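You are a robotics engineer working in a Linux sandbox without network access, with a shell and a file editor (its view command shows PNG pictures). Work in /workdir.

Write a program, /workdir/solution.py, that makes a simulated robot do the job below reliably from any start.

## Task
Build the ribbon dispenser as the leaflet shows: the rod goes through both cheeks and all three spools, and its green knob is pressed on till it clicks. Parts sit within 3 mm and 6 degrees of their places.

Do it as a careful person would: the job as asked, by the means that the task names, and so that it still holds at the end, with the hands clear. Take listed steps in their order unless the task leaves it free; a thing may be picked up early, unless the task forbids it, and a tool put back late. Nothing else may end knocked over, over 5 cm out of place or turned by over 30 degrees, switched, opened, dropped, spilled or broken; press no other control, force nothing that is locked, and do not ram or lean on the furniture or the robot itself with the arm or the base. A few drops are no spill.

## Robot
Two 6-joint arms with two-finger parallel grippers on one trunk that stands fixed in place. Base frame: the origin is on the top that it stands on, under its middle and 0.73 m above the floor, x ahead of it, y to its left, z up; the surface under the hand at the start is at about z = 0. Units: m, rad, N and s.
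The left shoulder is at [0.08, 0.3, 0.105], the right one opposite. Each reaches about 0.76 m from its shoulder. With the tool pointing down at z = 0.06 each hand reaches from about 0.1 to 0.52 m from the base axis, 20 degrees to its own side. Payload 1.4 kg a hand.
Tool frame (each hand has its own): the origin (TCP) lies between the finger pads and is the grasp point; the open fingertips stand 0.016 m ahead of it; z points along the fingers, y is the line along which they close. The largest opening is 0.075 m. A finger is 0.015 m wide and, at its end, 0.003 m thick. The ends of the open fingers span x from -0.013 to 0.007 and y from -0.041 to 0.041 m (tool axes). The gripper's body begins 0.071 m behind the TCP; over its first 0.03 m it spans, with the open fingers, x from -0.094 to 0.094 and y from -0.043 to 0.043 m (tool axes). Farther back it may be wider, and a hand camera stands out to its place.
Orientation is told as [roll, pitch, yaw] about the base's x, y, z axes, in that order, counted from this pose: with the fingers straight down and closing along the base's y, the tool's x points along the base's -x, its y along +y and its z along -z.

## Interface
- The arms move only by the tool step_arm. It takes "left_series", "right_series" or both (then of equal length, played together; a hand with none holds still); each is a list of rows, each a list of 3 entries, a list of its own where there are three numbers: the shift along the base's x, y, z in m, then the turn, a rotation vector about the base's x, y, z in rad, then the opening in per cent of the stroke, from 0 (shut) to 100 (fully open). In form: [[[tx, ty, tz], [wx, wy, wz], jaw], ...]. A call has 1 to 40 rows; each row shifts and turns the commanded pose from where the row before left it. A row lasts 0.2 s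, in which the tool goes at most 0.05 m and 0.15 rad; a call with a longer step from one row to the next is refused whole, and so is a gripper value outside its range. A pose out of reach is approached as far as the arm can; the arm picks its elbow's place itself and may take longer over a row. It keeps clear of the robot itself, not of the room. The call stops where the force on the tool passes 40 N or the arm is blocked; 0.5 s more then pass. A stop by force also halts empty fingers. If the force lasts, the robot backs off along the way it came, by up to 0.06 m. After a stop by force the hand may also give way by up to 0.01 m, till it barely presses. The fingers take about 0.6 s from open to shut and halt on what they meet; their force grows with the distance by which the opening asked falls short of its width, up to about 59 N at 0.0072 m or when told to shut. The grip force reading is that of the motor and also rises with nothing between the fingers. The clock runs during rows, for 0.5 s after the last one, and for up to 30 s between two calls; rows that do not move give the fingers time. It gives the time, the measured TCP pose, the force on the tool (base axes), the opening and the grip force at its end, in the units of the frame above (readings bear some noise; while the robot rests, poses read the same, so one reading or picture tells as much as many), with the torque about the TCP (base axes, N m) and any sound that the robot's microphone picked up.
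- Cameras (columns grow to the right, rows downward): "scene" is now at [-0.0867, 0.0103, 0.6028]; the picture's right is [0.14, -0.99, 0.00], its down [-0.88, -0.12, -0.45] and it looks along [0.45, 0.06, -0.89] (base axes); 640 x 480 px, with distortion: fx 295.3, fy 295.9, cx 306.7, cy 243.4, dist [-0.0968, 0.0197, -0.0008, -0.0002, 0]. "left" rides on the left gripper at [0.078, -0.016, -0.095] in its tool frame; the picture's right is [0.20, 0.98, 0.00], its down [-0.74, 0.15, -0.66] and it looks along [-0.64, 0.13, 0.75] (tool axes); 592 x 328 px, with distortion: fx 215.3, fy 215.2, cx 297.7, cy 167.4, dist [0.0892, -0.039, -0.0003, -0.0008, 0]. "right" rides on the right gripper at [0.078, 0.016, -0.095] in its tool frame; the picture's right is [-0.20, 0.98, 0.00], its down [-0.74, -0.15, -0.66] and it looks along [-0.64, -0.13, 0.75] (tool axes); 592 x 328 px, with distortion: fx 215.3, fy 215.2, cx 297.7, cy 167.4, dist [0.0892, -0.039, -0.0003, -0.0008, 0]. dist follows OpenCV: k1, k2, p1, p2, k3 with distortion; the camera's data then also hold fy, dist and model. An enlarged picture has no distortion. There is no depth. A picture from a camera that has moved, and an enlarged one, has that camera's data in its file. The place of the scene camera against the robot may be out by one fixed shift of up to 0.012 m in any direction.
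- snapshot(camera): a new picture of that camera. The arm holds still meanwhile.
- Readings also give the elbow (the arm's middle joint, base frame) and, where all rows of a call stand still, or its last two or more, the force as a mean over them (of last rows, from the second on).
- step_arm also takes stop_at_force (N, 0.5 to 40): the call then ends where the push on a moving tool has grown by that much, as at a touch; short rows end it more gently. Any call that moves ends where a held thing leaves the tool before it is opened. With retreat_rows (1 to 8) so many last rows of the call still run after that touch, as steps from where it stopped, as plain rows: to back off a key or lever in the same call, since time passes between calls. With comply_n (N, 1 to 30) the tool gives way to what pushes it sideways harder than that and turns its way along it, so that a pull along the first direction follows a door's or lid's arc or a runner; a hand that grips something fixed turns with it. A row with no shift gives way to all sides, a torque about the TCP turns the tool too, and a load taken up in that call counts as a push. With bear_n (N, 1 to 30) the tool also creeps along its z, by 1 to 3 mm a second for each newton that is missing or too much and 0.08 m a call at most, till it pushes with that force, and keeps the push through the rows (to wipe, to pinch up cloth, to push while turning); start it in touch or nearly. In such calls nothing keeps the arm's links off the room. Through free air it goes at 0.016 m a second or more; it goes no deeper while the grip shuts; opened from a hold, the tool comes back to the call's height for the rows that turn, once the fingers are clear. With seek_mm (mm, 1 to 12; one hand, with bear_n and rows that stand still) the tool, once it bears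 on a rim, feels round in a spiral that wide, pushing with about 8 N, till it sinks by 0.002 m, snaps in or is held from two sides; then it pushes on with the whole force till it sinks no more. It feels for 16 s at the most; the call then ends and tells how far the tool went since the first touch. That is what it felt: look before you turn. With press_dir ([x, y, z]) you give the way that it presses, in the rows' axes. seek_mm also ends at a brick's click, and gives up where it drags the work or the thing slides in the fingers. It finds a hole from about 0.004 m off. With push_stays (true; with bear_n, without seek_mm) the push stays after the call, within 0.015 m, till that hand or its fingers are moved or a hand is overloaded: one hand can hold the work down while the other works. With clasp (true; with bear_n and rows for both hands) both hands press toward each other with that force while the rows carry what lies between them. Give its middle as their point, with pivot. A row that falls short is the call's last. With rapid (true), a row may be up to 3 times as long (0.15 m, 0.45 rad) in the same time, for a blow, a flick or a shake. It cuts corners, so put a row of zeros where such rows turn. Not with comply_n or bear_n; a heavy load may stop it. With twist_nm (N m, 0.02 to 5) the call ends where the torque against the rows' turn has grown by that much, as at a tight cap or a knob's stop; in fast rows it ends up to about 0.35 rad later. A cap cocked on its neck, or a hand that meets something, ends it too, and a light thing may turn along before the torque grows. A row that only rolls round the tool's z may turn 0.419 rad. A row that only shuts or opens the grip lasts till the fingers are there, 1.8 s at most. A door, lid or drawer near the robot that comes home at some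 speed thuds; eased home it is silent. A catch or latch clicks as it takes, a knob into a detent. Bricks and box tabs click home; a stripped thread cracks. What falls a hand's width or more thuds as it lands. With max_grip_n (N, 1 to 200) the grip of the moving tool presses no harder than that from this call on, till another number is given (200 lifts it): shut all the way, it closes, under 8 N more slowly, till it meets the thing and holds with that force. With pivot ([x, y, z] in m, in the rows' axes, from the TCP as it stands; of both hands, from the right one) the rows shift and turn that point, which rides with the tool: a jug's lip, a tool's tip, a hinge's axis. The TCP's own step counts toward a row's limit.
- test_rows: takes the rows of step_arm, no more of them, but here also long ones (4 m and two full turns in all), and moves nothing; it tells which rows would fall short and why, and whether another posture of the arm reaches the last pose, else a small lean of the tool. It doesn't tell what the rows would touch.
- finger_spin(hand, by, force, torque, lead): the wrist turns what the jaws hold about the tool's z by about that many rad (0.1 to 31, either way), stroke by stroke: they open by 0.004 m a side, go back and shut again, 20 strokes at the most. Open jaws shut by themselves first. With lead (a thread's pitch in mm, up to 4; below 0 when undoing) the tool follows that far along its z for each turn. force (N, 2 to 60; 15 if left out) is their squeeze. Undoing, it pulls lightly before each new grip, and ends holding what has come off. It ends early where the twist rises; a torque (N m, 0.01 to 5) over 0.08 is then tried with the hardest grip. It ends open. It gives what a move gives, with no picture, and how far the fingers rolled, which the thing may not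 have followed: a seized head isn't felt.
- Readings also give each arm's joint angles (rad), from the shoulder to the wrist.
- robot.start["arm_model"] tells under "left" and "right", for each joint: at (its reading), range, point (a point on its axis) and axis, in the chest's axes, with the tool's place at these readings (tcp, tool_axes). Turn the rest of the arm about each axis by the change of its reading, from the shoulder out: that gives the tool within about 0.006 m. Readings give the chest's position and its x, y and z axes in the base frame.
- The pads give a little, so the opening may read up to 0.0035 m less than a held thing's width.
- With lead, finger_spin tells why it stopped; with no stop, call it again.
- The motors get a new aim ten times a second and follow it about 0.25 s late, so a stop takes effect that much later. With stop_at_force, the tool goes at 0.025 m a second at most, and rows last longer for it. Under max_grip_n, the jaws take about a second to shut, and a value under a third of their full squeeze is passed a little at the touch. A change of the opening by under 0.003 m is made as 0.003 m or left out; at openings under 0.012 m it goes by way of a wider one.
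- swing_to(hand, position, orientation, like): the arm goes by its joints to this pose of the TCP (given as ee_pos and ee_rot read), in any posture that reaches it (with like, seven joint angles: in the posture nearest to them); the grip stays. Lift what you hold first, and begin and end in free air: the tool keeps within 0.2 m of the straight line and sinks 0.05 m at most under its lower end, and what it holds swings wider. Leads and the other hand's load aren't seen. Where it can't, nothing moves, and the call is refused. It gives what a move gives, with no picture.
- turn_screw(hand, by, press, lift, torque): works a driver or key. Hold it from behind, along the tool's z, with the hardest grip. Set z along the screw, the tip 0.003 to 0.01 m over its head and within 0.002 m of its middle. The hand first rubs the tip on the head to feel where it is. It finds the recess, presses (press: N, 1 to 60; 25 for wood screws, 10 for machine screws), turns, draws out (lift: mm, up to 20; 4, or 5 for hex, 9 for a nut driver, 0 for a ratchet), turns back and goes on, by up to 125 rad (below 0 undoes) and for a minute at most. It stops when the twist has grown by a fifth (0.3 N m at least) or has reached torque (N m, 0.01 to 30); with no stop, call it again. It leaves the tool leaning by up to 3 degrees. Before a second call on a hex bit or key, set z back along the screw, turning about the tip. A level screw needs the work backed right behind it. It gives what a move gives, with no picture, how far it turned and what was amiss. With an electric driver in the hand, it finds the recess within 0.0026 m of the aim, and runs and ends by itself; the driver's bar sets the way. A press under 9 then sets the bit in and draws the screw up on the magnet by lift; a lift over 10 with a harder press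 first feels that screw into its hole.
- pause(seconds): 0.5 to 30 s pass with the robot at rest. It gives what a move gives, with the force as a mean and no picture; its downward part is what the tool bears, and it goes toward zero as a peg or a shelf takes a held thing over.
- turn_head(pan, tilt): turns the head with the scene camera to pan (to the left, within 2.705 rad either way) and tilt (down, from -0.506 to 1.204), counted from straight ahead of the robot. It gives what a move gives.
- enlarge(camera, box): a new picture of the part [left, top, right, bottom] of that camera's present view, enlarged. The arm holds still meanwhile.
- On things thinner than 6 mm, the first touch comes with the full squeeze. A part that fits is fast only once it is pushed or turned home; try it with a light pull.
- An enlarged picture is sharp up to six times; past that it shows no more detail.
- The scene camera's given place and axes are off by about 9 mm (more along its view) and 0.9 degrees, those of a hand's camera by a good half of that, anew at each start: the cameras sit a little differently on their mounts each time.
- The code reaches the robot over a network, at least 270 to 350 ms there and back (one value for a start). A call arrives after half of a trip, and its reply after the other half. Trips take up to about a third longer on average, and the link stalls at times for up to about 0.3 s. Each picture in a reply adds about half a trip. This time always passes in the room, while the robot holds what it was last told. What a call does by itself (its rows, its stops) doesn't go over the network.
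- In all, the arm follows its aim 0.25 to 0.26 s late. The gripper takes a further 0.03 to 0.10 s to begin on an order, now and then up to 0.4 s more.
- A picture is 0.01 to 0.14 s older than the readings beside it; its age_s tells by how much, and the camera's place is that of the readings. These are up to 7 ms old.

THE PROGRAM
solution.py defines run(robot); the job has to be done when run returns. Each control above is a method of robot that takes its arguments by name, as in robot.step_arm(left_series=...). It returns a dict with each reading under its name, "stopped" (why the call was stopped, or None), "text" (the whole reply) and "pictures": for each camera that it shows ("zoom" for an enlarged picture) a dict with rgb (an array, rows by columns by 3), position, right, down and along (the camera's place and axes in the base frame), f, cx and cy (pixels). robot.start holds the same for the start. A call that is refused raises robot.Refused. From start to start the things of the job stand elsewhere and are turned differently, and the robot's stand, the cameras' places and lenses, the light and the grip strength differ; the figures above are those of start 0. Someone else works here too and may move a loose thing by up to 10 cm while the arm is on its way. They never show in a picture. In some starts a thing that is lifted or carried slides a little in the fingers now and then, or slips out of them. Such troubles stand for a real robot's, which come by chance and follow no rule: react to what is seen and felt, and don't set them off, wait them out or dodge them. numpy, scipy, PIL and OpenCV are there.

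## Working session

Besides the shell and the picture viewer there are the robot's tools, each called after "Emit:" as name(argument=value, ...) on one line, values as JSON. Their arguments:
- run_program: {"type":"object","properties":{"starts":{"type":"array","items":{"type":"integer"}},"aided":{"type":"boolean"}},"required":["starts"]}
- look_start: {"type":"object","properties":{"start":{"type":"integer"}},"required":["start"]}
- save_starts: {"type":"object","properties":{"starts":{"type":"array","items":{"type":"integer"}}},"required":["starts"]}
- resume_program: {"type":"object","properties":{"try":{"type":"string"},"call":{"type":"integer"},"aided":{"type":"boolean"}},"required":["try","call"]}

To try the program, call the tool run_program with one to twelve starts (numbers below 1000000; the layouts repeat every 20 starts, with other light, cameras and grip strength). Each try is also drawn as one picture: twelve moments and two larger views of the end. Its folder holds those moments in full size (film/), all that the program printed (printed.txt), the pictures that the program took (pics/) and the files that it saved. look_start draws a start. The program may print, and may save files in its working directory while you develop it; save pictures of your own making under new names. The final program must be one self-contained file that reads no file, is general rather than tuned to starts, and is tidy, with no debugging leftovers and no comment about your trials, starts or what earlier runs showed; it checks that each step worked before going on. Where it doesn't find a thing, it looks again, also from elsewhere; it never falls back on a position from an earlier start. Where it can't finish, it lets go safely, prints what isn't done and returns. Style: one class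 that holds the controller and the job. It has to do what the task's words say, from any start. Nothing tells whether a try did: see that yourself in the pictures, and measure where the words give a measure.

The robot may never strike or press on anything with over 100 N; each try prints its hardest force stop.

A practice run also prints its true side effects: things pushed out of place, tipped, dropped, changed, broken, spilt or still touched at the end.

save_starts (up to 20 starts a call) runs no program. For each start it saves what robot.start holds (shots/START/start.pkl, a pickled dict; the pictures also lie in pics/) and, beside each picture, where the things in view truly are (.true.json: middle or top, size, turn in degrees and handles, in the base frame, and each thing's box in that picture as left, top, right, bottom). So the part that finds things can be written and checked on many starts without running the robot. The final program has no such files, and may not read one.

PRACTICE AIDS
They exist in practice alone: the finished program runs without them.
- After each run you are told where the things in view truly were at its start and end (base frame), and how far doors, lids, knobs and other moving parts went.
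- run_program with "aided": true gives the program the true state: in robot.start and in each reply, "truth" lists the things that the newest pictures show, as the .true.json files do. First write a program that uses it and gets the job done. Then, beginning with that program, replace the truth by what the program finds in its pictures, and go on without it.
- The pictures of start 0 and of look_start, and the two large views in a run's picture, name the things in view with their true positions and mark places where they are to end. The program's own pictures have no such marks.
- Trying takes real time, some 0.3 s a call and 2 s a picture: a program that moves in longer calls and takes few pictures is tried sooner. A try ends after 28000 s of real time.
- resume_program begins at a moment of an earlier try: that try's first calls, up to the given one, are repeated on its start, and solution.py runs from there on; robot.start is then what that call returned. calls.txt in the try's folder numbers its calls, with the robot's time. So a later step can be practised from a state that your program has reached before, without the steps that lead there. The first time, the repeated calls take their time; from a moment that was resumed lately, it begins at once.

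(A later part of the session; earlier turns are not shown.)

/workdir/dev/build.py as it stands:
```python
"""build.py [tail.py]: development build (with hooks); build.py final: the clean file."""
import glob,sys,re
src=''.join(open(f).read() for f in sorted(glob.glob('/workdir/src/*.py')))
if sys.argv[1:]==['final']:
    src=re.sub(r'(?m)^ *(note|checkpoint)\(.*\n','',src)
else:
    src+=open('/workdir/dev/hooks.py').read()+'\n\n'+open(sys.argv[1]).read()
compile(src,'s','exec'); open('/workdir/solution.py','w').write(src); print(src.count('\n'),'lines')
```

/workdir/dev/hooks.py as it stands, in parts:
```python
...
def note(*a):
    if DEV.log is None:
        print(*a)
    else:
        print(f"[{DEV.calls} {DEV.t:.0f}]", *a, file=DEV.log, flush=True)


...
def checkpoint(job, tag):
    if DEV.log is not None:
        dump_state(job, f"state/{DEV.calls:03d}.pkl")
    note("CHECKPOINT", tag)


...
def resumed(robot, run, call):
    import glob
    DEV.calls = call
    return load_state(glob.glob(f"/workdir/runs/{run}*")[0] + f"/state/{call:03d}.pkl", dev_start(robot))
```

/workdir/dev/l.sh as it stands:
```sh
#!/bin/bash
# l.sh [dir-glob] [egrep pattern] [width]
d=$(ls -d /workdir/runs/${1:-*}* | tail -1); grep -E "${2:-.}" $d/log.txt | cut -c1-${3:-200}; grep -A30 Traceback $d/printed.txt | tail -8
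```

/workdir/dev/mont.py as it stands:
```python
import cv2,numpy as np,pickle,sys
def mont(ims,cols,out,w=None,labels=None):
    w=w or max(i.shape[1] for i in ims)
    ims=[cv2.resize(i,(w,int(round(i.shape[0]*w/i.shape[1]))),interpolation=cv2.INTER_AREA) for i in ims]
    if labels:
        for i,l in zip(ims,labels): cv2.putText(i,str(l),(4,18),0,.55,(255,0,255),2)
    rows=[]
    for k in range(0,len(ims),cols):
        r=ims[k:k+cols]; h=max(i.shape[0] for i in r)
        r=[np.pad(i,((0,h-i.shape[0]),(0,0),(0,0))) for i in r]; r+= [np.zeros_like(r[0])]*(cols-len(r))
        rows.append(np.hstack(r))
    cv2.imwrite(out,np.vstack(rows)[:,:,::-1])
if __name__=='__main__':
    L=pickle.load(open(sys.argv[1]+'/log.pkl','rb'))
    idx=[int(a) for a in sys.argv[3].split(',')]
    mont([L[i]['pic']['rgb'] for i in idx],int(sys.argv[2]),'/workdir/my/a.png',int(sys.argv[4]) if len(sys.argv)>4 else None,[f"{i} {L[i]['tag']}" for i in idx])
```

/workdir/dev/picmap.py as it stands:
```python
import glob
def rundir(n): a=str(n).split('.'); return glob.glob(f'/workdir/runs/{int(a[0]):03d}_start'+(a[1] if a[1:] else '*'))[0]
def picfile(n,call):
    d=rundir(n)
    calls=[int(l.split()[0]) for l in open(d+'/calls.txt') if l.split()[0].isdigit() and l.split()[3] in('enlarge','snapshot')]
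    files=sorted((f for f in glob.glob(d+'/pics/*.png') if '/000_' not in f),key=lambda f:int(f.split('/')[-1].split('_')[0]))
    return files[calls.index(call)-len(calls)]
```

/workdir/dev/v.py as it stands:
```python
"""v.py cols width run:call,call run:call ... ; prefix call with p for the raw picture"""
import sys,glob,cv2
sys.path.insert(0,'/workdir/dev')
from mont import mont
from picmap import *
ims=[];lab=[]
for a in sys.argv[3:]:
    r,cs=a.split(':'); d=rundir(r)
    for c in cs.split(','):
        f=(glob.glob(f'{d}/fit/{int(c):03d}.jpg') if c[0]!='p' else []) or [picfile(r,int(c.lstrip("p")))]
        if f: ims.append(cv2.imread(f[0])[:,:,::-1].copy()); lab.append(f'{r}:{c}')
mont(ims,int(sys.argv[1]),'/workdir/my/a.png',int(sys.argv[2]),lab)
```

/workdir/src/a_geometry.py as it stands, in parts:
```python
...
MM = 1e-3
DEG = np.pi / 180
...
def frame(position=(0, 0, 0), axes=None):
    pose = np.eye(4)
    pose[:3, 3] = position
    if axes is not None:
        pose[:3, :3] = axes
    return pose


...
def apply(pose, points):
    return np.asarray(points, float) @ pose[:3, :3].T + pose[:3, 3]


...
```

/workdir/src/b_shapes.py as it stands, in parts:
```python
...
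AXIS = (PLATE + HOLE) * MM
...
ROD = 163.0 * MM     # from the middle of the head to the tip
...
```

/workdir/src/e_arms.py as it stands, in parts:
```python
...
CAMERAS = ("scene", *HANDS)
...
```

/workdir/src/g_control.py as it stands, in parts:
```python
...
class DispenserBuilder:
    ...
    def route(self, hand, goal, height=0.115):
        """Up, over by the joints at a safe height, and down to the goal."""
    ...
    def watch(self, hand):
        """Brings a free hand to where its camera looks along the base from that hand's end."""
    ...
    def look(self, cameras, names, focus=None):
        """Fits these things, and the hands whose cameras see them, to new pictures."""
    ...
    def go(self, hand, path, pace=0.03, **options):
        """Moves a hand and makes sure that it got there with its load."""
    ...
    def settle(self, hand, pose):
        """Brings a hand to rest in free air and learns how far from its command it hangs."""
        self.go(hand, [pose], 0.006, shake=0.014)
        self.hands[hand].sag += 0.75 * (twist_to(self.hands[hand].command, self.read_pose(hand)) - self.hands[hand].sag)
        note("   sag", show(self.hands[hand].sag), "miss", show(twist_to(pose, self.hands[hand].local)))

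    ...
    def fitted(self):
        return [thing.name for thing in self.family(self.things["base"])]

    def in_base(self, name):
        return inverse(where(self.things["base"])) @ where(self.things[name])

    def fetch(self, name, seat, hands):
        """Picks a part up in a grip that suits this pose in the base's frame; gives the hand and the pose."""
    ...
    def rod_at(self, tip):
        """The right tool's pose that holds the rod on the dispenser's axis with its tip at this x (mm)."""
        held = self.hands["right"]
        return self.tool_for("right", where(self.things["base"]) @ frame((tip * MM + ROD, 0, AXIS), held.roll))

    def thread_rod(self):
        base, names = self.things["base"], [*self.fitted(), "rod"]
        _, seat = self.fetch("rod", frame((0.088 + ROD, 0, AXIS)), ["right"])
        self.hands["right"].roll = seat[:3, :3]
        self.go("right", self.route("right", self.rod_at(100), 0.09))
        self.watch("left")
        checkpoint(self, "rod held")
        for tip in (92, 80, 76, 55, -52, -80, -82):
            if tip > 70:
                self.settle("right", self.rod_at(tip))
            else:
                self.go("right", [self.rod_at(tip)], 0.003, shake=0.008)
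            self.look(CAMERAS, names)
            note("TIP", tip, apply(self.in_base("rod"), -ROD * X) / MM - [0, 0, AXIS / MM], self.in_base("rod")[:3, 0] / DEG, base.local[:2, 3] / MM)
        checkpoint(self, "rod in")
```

```bash
cd /workdir && python3 - <<'EOF'
s=open('src/g_control.py').read()
a=s.index('    def thread_rod')
s=s[:a]+'''    def rod_tip(self):
        """Looks where the rod's tip is: along the dispenser's axis and off it (mm)."""
        self.look(CAMERAS, [*self.fitted(), "rod"])
        note("TIP", apply(self.in_base("rod"), -ROD * X) / MM - [0, 0, AXIS / MM], self.in_base("rod")[1:3, 0] / DEG, self.things["base"].local[:2, 3] / MM)
        return (apply(self.in_base("rod"), -ROD * X) - AXIS * Z) / MM

    def aim_rod(self):
        for tip in (88, 77, 76, 76, 76):
            self.settle("right", self.rod_at(tip))
            if np.linalg.norm(self.rod_tip()[1:]) < 1.2 and tip < 80:
                break

    def push_rod(self):
        """Slides the rod in, hole by hole; tells whether it went all the way."""
        for before, behind in ((76, 60), (55, 39), (24, 8), (-13, -29), (-56, -56), (-56, -72), (-76, -82)):
            for _ in range(3):
                self.go("right", [self.rod_at(before), self.rod_at(behind)], 0.003, shake=0.009)
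                if self.rod_tip()[0] < behind + 5:
                    break
            else:
                return False
        return True

    def thread_rod(self):
        _, seat = self.fetch("rod", frame((0.088 + ROD, 0, AXIS)), ["right"])
        self.hands["right"].roll = seat[:3, :3]
        self.go("right", self.route("right", self.rod_at(100), 0.09))
        self.watch("left")
        checkpoint(self, "rod held")
        self.aim_rod()
        self.push_rod()
'''
open('src/g_control.py','w').write(s)
EOF
cat > dev/r_b.py <<'EOF'
def run(robot):
    job = resumed(robot, "018", 162)
    for k in range(3):
        job.aim_rod()
        note("RESULT", job.push_rod())
        checkpoint(job, "rod in")
EOF
python3 dev/build.py dev/r_b.py
```

```text
1410 lines
```

Emit:
resume_program(try="018_start32", call=162, aided=true)

```text
start 32: the program crashed; ended at 490 s after 57 calls; force stops 0; side effects: rb rod is still touched; picture: runs/019_start32/film.png
truly, at the start (base frame, m): dispenser base middle [0.254, 0.055, 0.018], turned 64.0 degrees; red ribbon spool middle [0.395, 0.176, 0.036], turned 86.0 degrees; yellow ribbon spool middle [0.404, 0.291, 0.036], turned 86.0 degrees; blue ribbon spool middle [0.4, 0.236, 0.036], turned 86.0 degrees; dispenser cheek middle [0.261, 0.217, 0.037], turned 26.0 degrees; dispenser cheek middle [0.308, 0.239, 0.037], turned 26.0 degrees; dispenser rod middle [0.318, -0.201, 0.023], turned -97.0 degrees; end knob middle [0.284, -0.12, 0.022], turned 86.0 degrees; spool rest middle [0.399, 0.232, 0.009], turned -94.0 degrees; letter l type block middle [0.386, 0.414, 0.012], turned -84.0 degrees; slotted rack middle [0.285, 0.228, 0.008], turned -64.0 degrees; lock wedge middle [0.296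, 0.424, 0.011], turned -86.0 degrees; rod rest middle [0.294, -0.193, 0.012], turned -101.0 degrees; letter a type block middle [0.373, 0.486, 0.012], turned -80.0 degrees; letter t type block middle [0.293, 0.495, 0.012], turned -105.0 degrees; dispenser leaflet middle [0.588, 0.099, 0.133], turned -99.0 degrees
truly, at the end (base frame, m): dispenser base middle [0.22, 0.026, 0.018], turned -90.0 degrees; red ribbon spool middle [0.22, 0.059, 0.048], turned -85.0 degrees; yellow ribbon spool middle [0.213, 0.025, 0.056], turned -178.0 degrees; blue ribbon spool middle [0.246, -0.105, 0.026], turned -179.0 degrees; dispenser cheek middle [0.246, -0.132, 0.031], turned 89.0 degrees; dispenser cheek middle [0.22, 0.092, 0.04], turned 90.0 degrees; dispenser rod middle [0.248, -0.139, 0.043], turned 126.0 degrees; end knob middle [0.29, -0.12, 0.022], turned 79.0 degrees; rod rest middle [0.298, -0.194, 0.012], turned -102.0 degrees; slotted rack middle [0.285, 0.228, 0.008], turned -64.0 degrees; spool rest middle [0.399, 0.232, 0.009], turned -94.0 degrees; lock wedge middle [0.296, 0.424, 0.011], turned -86.0 degrees; letter l type block middle [0.386, 0.414, 0.012], turned -84.0 degrees; letter t type block middle [0.293, 0.495, 0.012], turned -105.0 degrees; letter a type block middle [0.373, 0.486, 0.012], turned -80.0 degrees; dispenser leaflet middle [0.588, 0.099, 0.133], turned -99.0 degrees
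Traceback (most recent call last):
  File "solution.py", line 1409, in run
    note("RESULT", job.push_rod())
                   ~~~~~~~~~~~~^^
  File "solution.py", line 1245, in push_rod
    self.go("right", [self.rod_at(before), self.rod_at(behind)], 0.003, shake=0.009)
    ~~~~~~~^^^^^^^^^^^^^^^^^^^^^^^^^^^^^^^^^^^^^^^^^^^^^^^^^^^^^^^^^^^^^^^^^^^^^^^^^
  File "solution.py", line 1061, in go
    raise RuntimeError(f"the {hand} hand did not get to its place")
RuntimeError: the right hand did not get to its place
```

```bash
cd /workdir && dev/l.sh 019 "TIP|RESULT|CHECK|STOP"
```

```text
[166 373] TIP [91.04  2.53 -0.63] [-1.26 -0.76] [219.39  21.14]
[170 380] TIP [76.17 -0.3  -0.14] [0.1  0.18] [219.34  21.12]
[174 386] TIP [61.67 -1.21 -0.6 ] [ 0.36 -0.97] [219.41  21.19]
[178 394] TIP [39.81 -0.15 -2.11] [-0.68  0.61] [219.41  21.14]
[182 401] TIP [12.1   0.12 -3.96] [-0.77  1.01] [219.43  21.24]
[186 409] TIP [-20.95  -0.25  -5.05] [-0.63  0.45] [219.18  22.22]
[190 418] TIP [-20.29   0.21  -7.15] [-0.58  0.83] [218.96  23.25]
[194 426] TIP [-17.14  -1.21  -9.02] [-0.12  1.13] [218.72  24.8 ]
[194 426] RESULT False
[194 426] CHECKPOINT rod in
[198 436] TIP [ 80.29 -12.05  20.32] [ 0.97 -5.6 ] [218.68  23.18]
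[202 445] TIP [65.77 -8.78 19.11] [ 0.85 -7.03] [218.66  23.16]
[206 453] TIP [79.56 -7.28 19.84] [ 1.53 -5.55] [218.63  23.16]
[210 461] TIP [75.68 -6.33 18.23] [-0.27 -5.76] [218.69  23.15]
[214 469] TIP [ 73.46 -12.54  19.41] [ 1.48 -4.99] [218.61  23.18]
[218 479] TIP [ 73.6  -12.17   7.9 ] [ 1.11 -1.62] [218.61  24.51]
    note("RESULT", job.push_rod())
                   ~~~~~~~~~~~~^^
  File "solution.py", line 1245, in push_rod
    self.go("right", [self.rod_at(before), self.rod_at(behind)], 0.003, shake=0.009)
    ~~~~~~~^^^^^^^^^^^^^^^^^^^^^^^^^^^^^^^^^^^^^^^^^^^^^^^^^^^^^^^^^^^^^^^^^^^^^^^^^
  File "solution.py", line 1061, in go
    raise RuntimeError(f"the {hand} hand did not get to its place")
RuntimeError: the right hand did not get to its place
```

```bash
cd /workdir && dev/l.sh 019 "^\[(17[0-9]|18[0-9]|190) " 900 | grep -v "lock\|hand left" | sed -E 's/ (base|cheek 1|red|yellow):[^)]*\)//g' | cut -c1-220 | head -24; python3 dev/v.py 3 600 19:176,177,178,184,185,186
```

```text
[170 380]   fit ['scene168', 'left169', 'right170'] cheek 2:0.87,0.69,0.91/183 err(-0.8 0.3 -0.0 y-0.1) blue:0.77,0.68,0.64/329 err(-0.9 -0.2 0.4 y89.6) rod:0.89,0.68,0.94/307 err(-1.0 0.9 0.7 y-88.0)
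[170 380]    hand right (-1.2 0.6 0.5 | -0.1 0.0 0.1) error (-4.7 0.7 4.3 | 3.5 4.2 -2.4) [0.204, -0.475, 2.501, 0.96, 1.065, -1.408]
[170 380] TIP [76.17 -0.3  -0.14] [0.1  0.18] [219.34  21.12]
[171 386]   step 12  r [ 223.1 -205.7   46.7] F[0.  0.5 0.2] g22.7/51 
[174 386]   fit ['scene172', 'left173', 'right174'] cheek 2:0.77,0.61,0.87/203 err(0.3 -0.3 -1.9 y-0.3) blue:0.75,0.69,0.59/318 err(-0.7 -0.2 0.1 y89.6) rod:0.93,0.38,0.93/239 err(-0.5 -0.5 -2.5 y22.3)
[174 386]    hand right (0.6 -1.3 -3.0 | 0.8 1.8 0.1) error (-4.4 -1.5 0.8 | 3.8 6.4 -2.1) [0.298, -0.478, 2.51, 0.897, 1.073, -1.293]
[174 386] TIP [61.67 -1.21 -0.6 ] [ 0.36 -0.97] [219.41  21.19]
[175 394]   step 14  r [ 222.  -181.3   51.8] F[-0.4  0.  -0.3] g22.7/51 
[178 394]   fit ['scene176', 'left177', 'right178'] cheek 2:0.89,0.59,0.92/215 err(0.1 -0.9 -2.8 y-1.1) blue:0.75,0.68,0.48/310 err(-1.0 0.9 0.6 y-80.0) rod:0.91,0.15,0.93/197 err(0.9 -0.7 -3.6 y89.2)
[178 394]    hand right (-0.5 0.4 0.1 | 0.6 0.7 -0.5) error (-5.5 -3.6 -1.4 | 3.3 7.6 -1.8) [0.466, -0.515, 2.519, 0.805, 1.143, -1.098]
[178 394] TIP [39.81 -0.15 -2.11] [-0.68  0.61] [219.41  21.14]
[179 401]   step 17  r [ 222.5 -151.    53.5] F[ 1.   0.4 -1.2] g22.7/51 
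[182 401]   fit ['scene180', 'left181', 'right182'] cheek 2:0.83,0.70,0.91/174 err(1.2 -0.3 -3.0 y-0.1) blue:0.67,0.58,0.58/272 err(0.2 0.4 -0.6 y89.7) rod:0.81,0.39,0.94/164 err(1.2 -0.8 -4.8 y85.1)
[182 401]    hand right (-0.5 0.5 -0.2 | 0.8 1.8 -0.3) error (-5.6 -5.8 -4.0 | 2.8 9.7 -1.6) [0.614, -0.483, 2.51, 0.695, 1.194, -0.941]
[182 401] TIP [12.1   0.12 -3.96] [-0.77  1.01] [219.43  21.24]
[183 409]   step 19  r [ 220.8 -114.    55.3] F[ 0.9 -3.5 -0.7] g22.7/51 
[186 409]   fit ['scene184', 'left185', 'right186'] cheek 2:0.76,0.49,0.81/150 err(2.8 -0.4 -4.0 y-0.2) blue:0.91,0.64,0.73/353 err(1.8 0.2 -2.5 y-88.4) rod:0.71,0.47,0.06/105 err(2.6 -0.8 -7.8 y71.1)
[186 409]    hand right (0.3 0.6 1.6 | 0.6 2.9 -0.2) error (-3.7 -8.5 -6.2 | 1.6 12.7 -1.1) [0.78, -0.429, 2.492, 0.569, 1.274, -0.78]
[186 409] TIP [-20.95  -0.25  -5.05] [-0.63  0.45] [219.18  22.22]
[187 418]   step 17  r [ 219.2 -112.5   58.2] F[-0.1 -2.3  0.6] g22.7/51 
[190 418]   fit ['scene188', 'left189', 'right190'] cheek 2:0.78,0.38,0.76/155 err(3.4 -0.5 -5.9 y-0.4) blue:0.86,0.58,0.83/342 err(3.6 -0.5 -3.3 y-89.6) rod:0.62,0.44,0.05/101 err(4.8 -1.4 -11.3 y78.0)
[190 418]    hand right (1.4 0.8 -1.5 | 1.0 2.0 -0.3) error (-2.3 -8.2 -9.6 | 1.9 14.6 -1.0) [0.827, -0.463, 2.508, 0.552, 1.333, -0.754]
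[190 418] TIP [-20.29   0.21  -7.15] [-0.58  0.83] [218.96  23.25]
    note("RESULT", job.push_rod())
```

View /workdir/my/a.png

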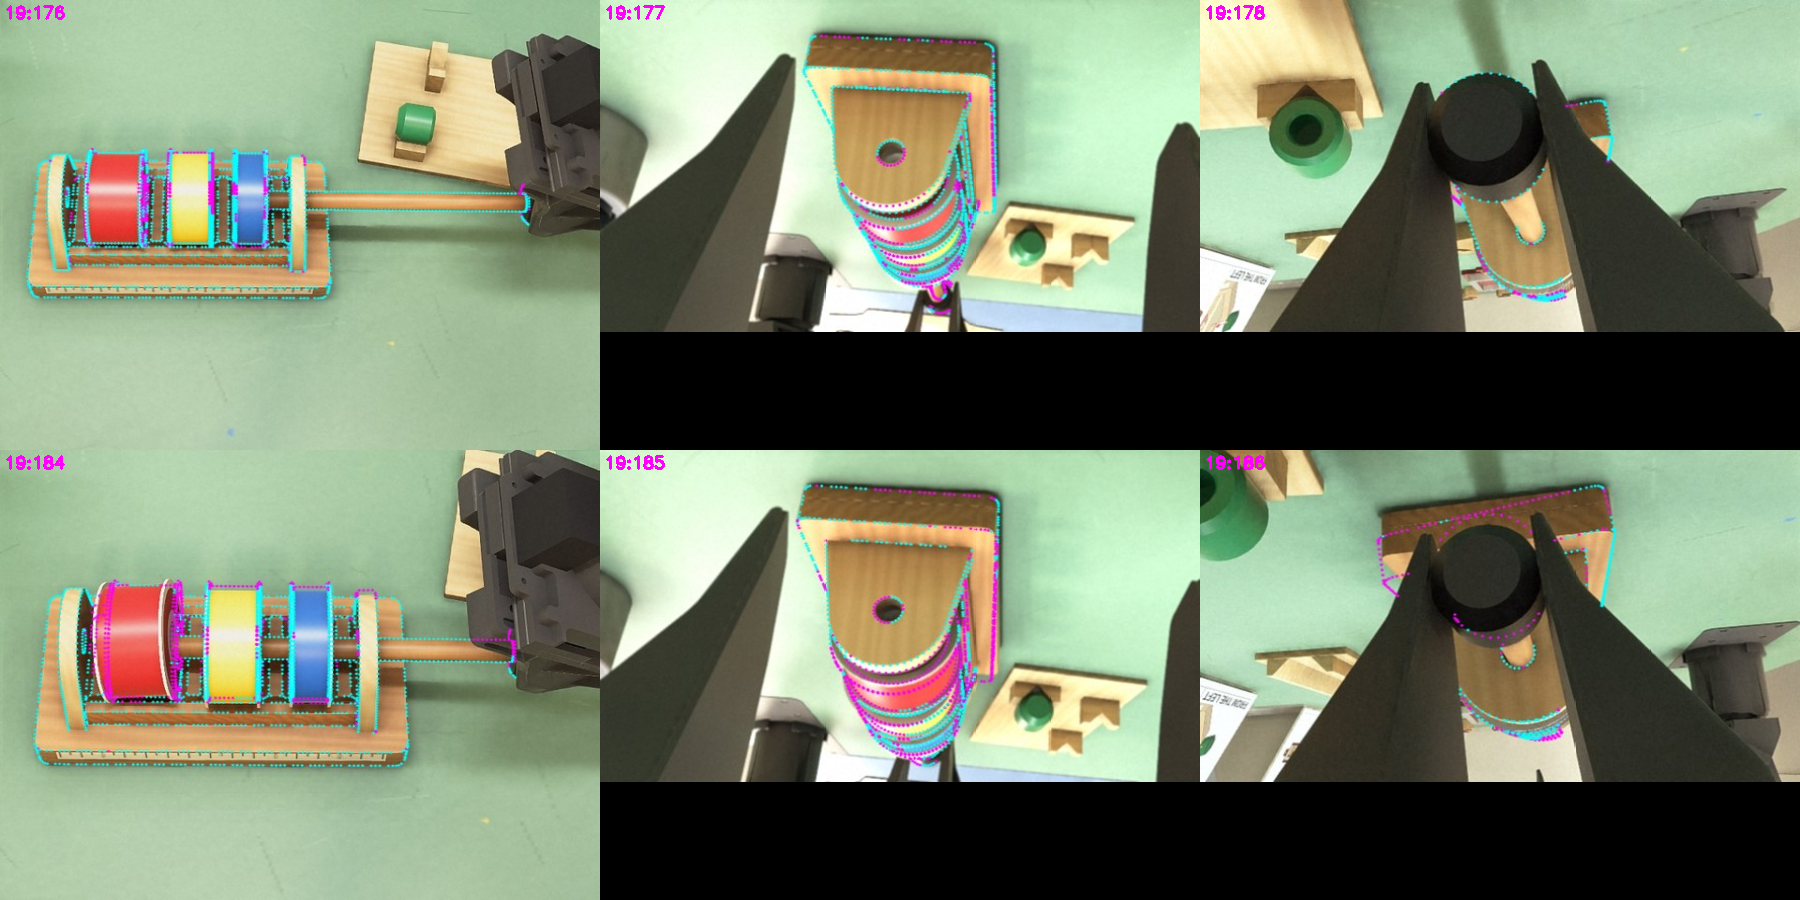

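```bash
cd /workdir && ls && wc -l src/*.py dev/*.py && cat src/a_geometry.py src/b_shapes.py
```

```text
bench
dev
my
old
pics
runs
shots
solution.py
src
start0
   125 src/a_geometry.py
   106 src/b_shapes.py
   316 src/c_vision.py
    50 src/d_find.py
    82 src/e_arms.py
    99 src/f_plan.py
   481 src/g_control.py
    16 dev/bench.py
    19 dev/bench_make.py
     8 dev/build.py
    10 dev/bv.py
    48 dev/ctl.py
   143 dev/hooks.py
    47 dev/kin.py
    18 dev/lib.py
    16 dev/mont.py
    68 dev/pfit.py
     7 dev/picmap.py
    47 dev/pmodels.py
    10 dev/r_a.py
     6 dev/r_b.py
     7 dev/r_survey.py
    15 dev/t1.py
    18 dev/t10.py
     7 dev/t11.py
     5 dev/t12.py
    12 dev/t2.py
    24 dev/t3.py
    25 dev/t4.py
    39 dev/t5.py
    16 dev/t6.py
    15 dev/t7.py
    11 dev/t8.py
    16 dev/t9.py
    12 dev/v.py
  1944 total
from types import SimpleNamespace

import cv2
import numpy as np
from scipy.spatial import ConvexHull
from scipy.spatial.transform import Rotation

MM = 1e-3
DEG = np.pi / 180
X, Y, Z = np.eye(3)
DOWN = np.diag([-1.0, 1.0, -1.0])


# ---------------------------------------------------------------- poses

def rot(vector):
    return Rotation.from_rotvec(vector).as_matrix()


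def rotvec(matrix):
    return Rotation.from_matrix(matrix).as_rotvec()


def frame(position=(0, 0, 0), axes=None):
    pose = np.eye(4)
    pose[:3, 3] = position
    if axes is not None:
        pose[:3, :3] = axes
    return pose


def inverse(pose):
    return frame(-pose[:3, :3].T @ pose[:3, 3], pose[:3, :3].T)


def apply(pose, points):
    return np.asarray(points, float) @ pose[:3, :3].T + pose[:3, 3]


def nudge(pose, twist):
    """Shifts a pose and turns it about its own origin, both in the world's axes."""
    return frame(pose[:3, 3] + twist[:3], rot(twist[3:]) @ pose[:3, :3])


def twist_to(pose, goal):
    return np.r_[goal[:3, 3] - pose[:3, 3], rotvec(goal[:3, :3] @ pose[:3, :3].T)]


def unit(vector):
    return vector / np.maximum(np.linalg.norm(vector, axis=-1, keepdims=True), 1e-12)


def wrap(angle, period=2 * np.pi):
    return (angle + period / 2) % period - period / 2


def heading(vector):
    return np.arctan2(vector[1], vector[0])


def turn_between(a, b):
    """The smallest turn that takes direction a to direction b."""
    axis = np.cross(a, b)
    return rot(unit(axis) * np.arctan2(np.linalg.norm(axis), a @ b))


# ---------------------------------------------------------------- shapes
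# A shape is a few convex solids and points along the edges that a camera may see. Sizes are in mm.

def edge_points(a, b, spacing=2.0):
    count = max(1, int(round(np.linalg.norm(b - a) / spacing)))
    share = (np.arange(count) + 0.5) / count
    return np.c_[(a + share[:, None] * (b - a)) * MM, np.tile(unit(b - a), (count, 1))]


def solid(corners, colour, outlined=True):
    """A convex solid. Its gentle edges keep both face normals, since they show only in outline."""
    hull = ConvexHull(np.array(corners, float))
    edges = [np.zeros((0, 12))]
    for face, others in enumerate(hull.neighbors if outlined else []):
        for k, other in enumerate(others):
            near, far = hull.equations[[face, other], :3]
            if other < face or near @ far > 0.99999:
                continue
            points = edge_points(*hull.points[np.delete(hull.simplices[face], k)])
            normals = np.r_[near, far] if near @ far > np.cos(20 * DEG) else np.zeros(6)
            edges.append(np.c_[points, np.tile(normals, (len(points), 1))])
    planes = np.unique(np.round(hull.equations, 4), axis=0) * [1, 1, 1, MM]
    corners = hull.points[hull.vertices] * MM
    middle = (corners.min(0) + corners.max(0)) / 2
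    body = SimpleNamespace(planes=planes, colour=colour, corners=corners, middle=middle,
                           radius=np.linalg.norm(corners - middle, axis=1).max())
    return SimpleNamespace(solids=[body], edges=np.vstack(edges))


def drawn(points):
    """A closed line on a surface, such as the rim of a hole."""
    points = np.array(points, float)
    edges = np.vstack([edge_points(a, b) for a, b in zip(points, np.roll(points, -1, 0))])
    return SimpleNamespace(solids=[], edges=np.c_[edges, np.zeros((len(edges), 6))])


def union(*shapes):
    return SimpleNamespace(solids=[s for shape in shapes for s in shape.solids],
                           edges=np.vstack([shape.edges for shape in shapes]))


def prism(outline, axis, low, high, colour, outlined=True):
    return solid([np.insert(np.array(p, float), axis, w) for p in outline for w in (low, high)], colour, outlined)


def rectangle(half_x, half_y, x=0.0, y=0.0):
    return [(x + a * half_x, y + b * half_y) for a, b in ((1, 1), (-1, 1), (-1, -1), (1, -1))]


def ring(x, radius, sides=40):
    return [(x, radius * np.cos(a), radius * np.sin(a)) for a in np.arange(sides) * 2 * np.pi / sides]


def lathe(profile, colour):
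    return solid([p for x, radius in profile for p in ring(x, radius)], colour)


def mirrored(outline):
    return list(outline) + [(-a, b) for a, b in outline]


# Every part has its x axis along the rod, pointing from the knob's end to the black head's end.

PLATE = 18.0
HOLE = 30.6
TAB = 10.0
AXIS = (PLATE + HOLE) * MM
SLOT = 66.0 * MM
ROD = 163.0 * MM     # from the middle of the head to the tip
SPOOLS = {"red": (30, -34), "yellow": (24, 6), "blue": (18, 40)}     # width and middle of the bay
CHEEKS = ("cheek 1", "cheek 2")
BOARDS = {"base": (85, 40), "rod rest": (100, 45), "rack": (42, 40), "spool rest": (85, 35)}


def trough(half_length, floor, bottom, outside):
    outline = [(floor, bottom), (outside, bottom), (outside, bottom + 14), (floor + 13.8, bottom + 14)]
    return [prism([(side * y, z) for y, z in outline], 0, -half_length, half_length, "wood") for side in (1, -1)]


def slots(x, z):
    return [drawn([(*p, z) for p in rectangle(4.25, 20.3, side * x)]) for side in (1, -1)]


def base_shape():
    outline = [(a * (80 + 5 * np.cos(t)), b * (35 + 5 * np.sin(t)))
               for a in (1, -1) for b in (1, -1) for t in np.linspace(0, np.pi / 2, 7)]
    section = mirrored([(6.05, PLATE), (6.05, PLATE + 12.8), (3.05, PLATE + 16.85)])
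    dividers = [prism([(x + dx, z) for dx, z in section], 1, -20, 20, "wood") for x in (-55.5, -12.5, 24.5, 55.5)]
    return union(prism(outline, 2, PLATE - 15.7, PLATE, "wood"), *trough(61.5, 8.35, PLATE, 27.05), *dividers,
                 *slots(66.05, PLATE))


def cheek_shape():
    arc = [(23.6 * np.cos(t), 23.6 * np.sin(t)) for t in np.linspace(11.8, 168.2, 25) * DEG]
    tab = mirrored([(20, -HOLE), (20, -HOLE - TAB)])
    return union(prism(arc + mirrored([(30.5, -HOLE)]), 0, -4, 4, "wood"), prism(tab, 0, -4, 4, "wood"),
                 drawn(ring(4, 5.8, 24)), drawn(ring(-4, 5.8, 24)))


def spool_shape(colour):
    half = SPOOLS[colour][0] / 2
    parts = [lathe([(1.3 - half, 25), (half - 1.3, 25)], colour)]
    for side in (1, -1):
        for radius, proud, paint in ((27, 0, "white"), (22.8, 0.02, colour), (13, 0.04, "white")):
            parts.append(lathe([(side * (half - 1.3), radius), (side * (half + proud), radius)], paint))
        parts.append(drawn(ring(side * half, 8, 24)))
    return union(*parts)


def rod_shape():
    return union(lathe([(-163, 3.5), (-161.5, 5), (-11, 5)], "wood"),
                 lathe([(-11, 10), (-9, 12), (7, 12), (11, 8)], "black"))


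def knob_shape():
    return union(lathe([(11, 10), (9, 12), (-7, 12), (-11, 8)], "green"), drawn(ring(11, 6.1, 24)))


def rod_rest_shape():
    blocks = [prism([(y + side * a, z) for a, z in section], 0, x - half, x + half, "wood", False)
              for x, y, half, section in ((-62, 26, 5, ((0, 4.5), (0, 16), (8, 24), (13, 24), (13, 4.5))),
                                          (34, 26, 5, ((0, 4.5), (0, 16), (8, 24), (13, 24), (13, 4.5))),
                                          (-70, -24, 9, ((0, 4.5), (10, 15), (15, 15), (15, 4.5))))
              for side in (1, -1)]
    return union(prism(rectangle(100, 45), 2, 0, 4.5, "wood"), *blocks)


def hand_shape(gap, camera):
    """Fingers, palm, wrist and camera in the tool's frame; only the fingertips' outline is for fitting."""
    sections = ((16, -2.9, 7.7, 2.0), (10, -8.8, 8.7, 2.9), (-5, -20.8, 8.4, 5.2), (-28, -36.2, 9.5, 12.3),
                (-58, -60, 10, 24.4))
    cube = apply(camera, [(x * MM, y * MM, z * MM) for x, y in rectangle(13, 13) for z in (-26, -1)]) / MM
    stalk = [end + [0, y, z] for y, z in rectangle(6, 6) for end in (cube.mean(0), np.array([-44, 0, -120]))]
    parts = [prism(rectangle(47, max(gap / 2 / MM + 25, 43), -37), 2, -85, -58, "black", False),
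             prism(rectangle(30, 30, -44), 2, -200, -85, "black", False),
             solid(cube, "black", False), solid(stalk, "black", False)]
    for side in (1, -1):
        for pair in zip(sections, sections[1:]):
            piece = solid([(x, side * (gap / 2 / MM + y), z)
                           for z, low, high, thick in pair for x in (low, high) for y in (0, thick)], "black")
            lengthwise = (np.abs(piece.edges[:, 5]) > 0.1) | (piece.edges[:, 2] > 15.9 * MM)
            piece.edges = piece.edges[lengthwise & (piece.edges[:, 2] > -28 * MM)]
            parts.append(piece)
    return union(*parts)


def stand_shape(shoulders):
    """The plates under the two arms, of which only the inner ends are for fitting, and the pole of the head."""
    outline = mirrored([(36, 94), (30, 100), (36, -94), (30, -100)])
    plates = union(*[prism(point[:2] / MM + outline, 2, 0, 2, "grey") for point in shoulders])
    plates.edges = plates.edges[np.abs(plates.edges[:, 1]) < abs(shoulders[0][1]) - 0.07]
    foot = [(y, z) for _, y, z in ring(0, 53, 16)]
    pole = [(x, y, z) for back, z in ((0, 45), (-80, 450)) for x, y in rectangle(20, 20, back)]
    return union(plates, prism(foot, 2, 0, 12, "other", False), prism(rectangle(36, 36), 2, 0, 45, "other", False),
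                 solid(pole, "other", False),
                 *[prism(rectangle(40, 40, *point[:2] / MM), 2, 2, 150, "other", False) for point in shoulders])


def all_shapes():
    shapes = {"base": base_shape(), "rod": rod_shape(), "knob": knob_shape(), "rod rest": rod_rest_shape(),
              "rack": union(prism(rectangle(42, 40), 2, 0, 15, "wood"), *slots(26, 15)),
              "spool rest": union(prism(rectangle(85, 35), 2, 0, 4, "wood"), *trough(85, 6.4, 4, 25))}
    shapes.update({name: cheek_shape() for name in CHEEKS})
    shapes.update({name: spool_shape(name) for name in SPOOLS})
    return shapes
```

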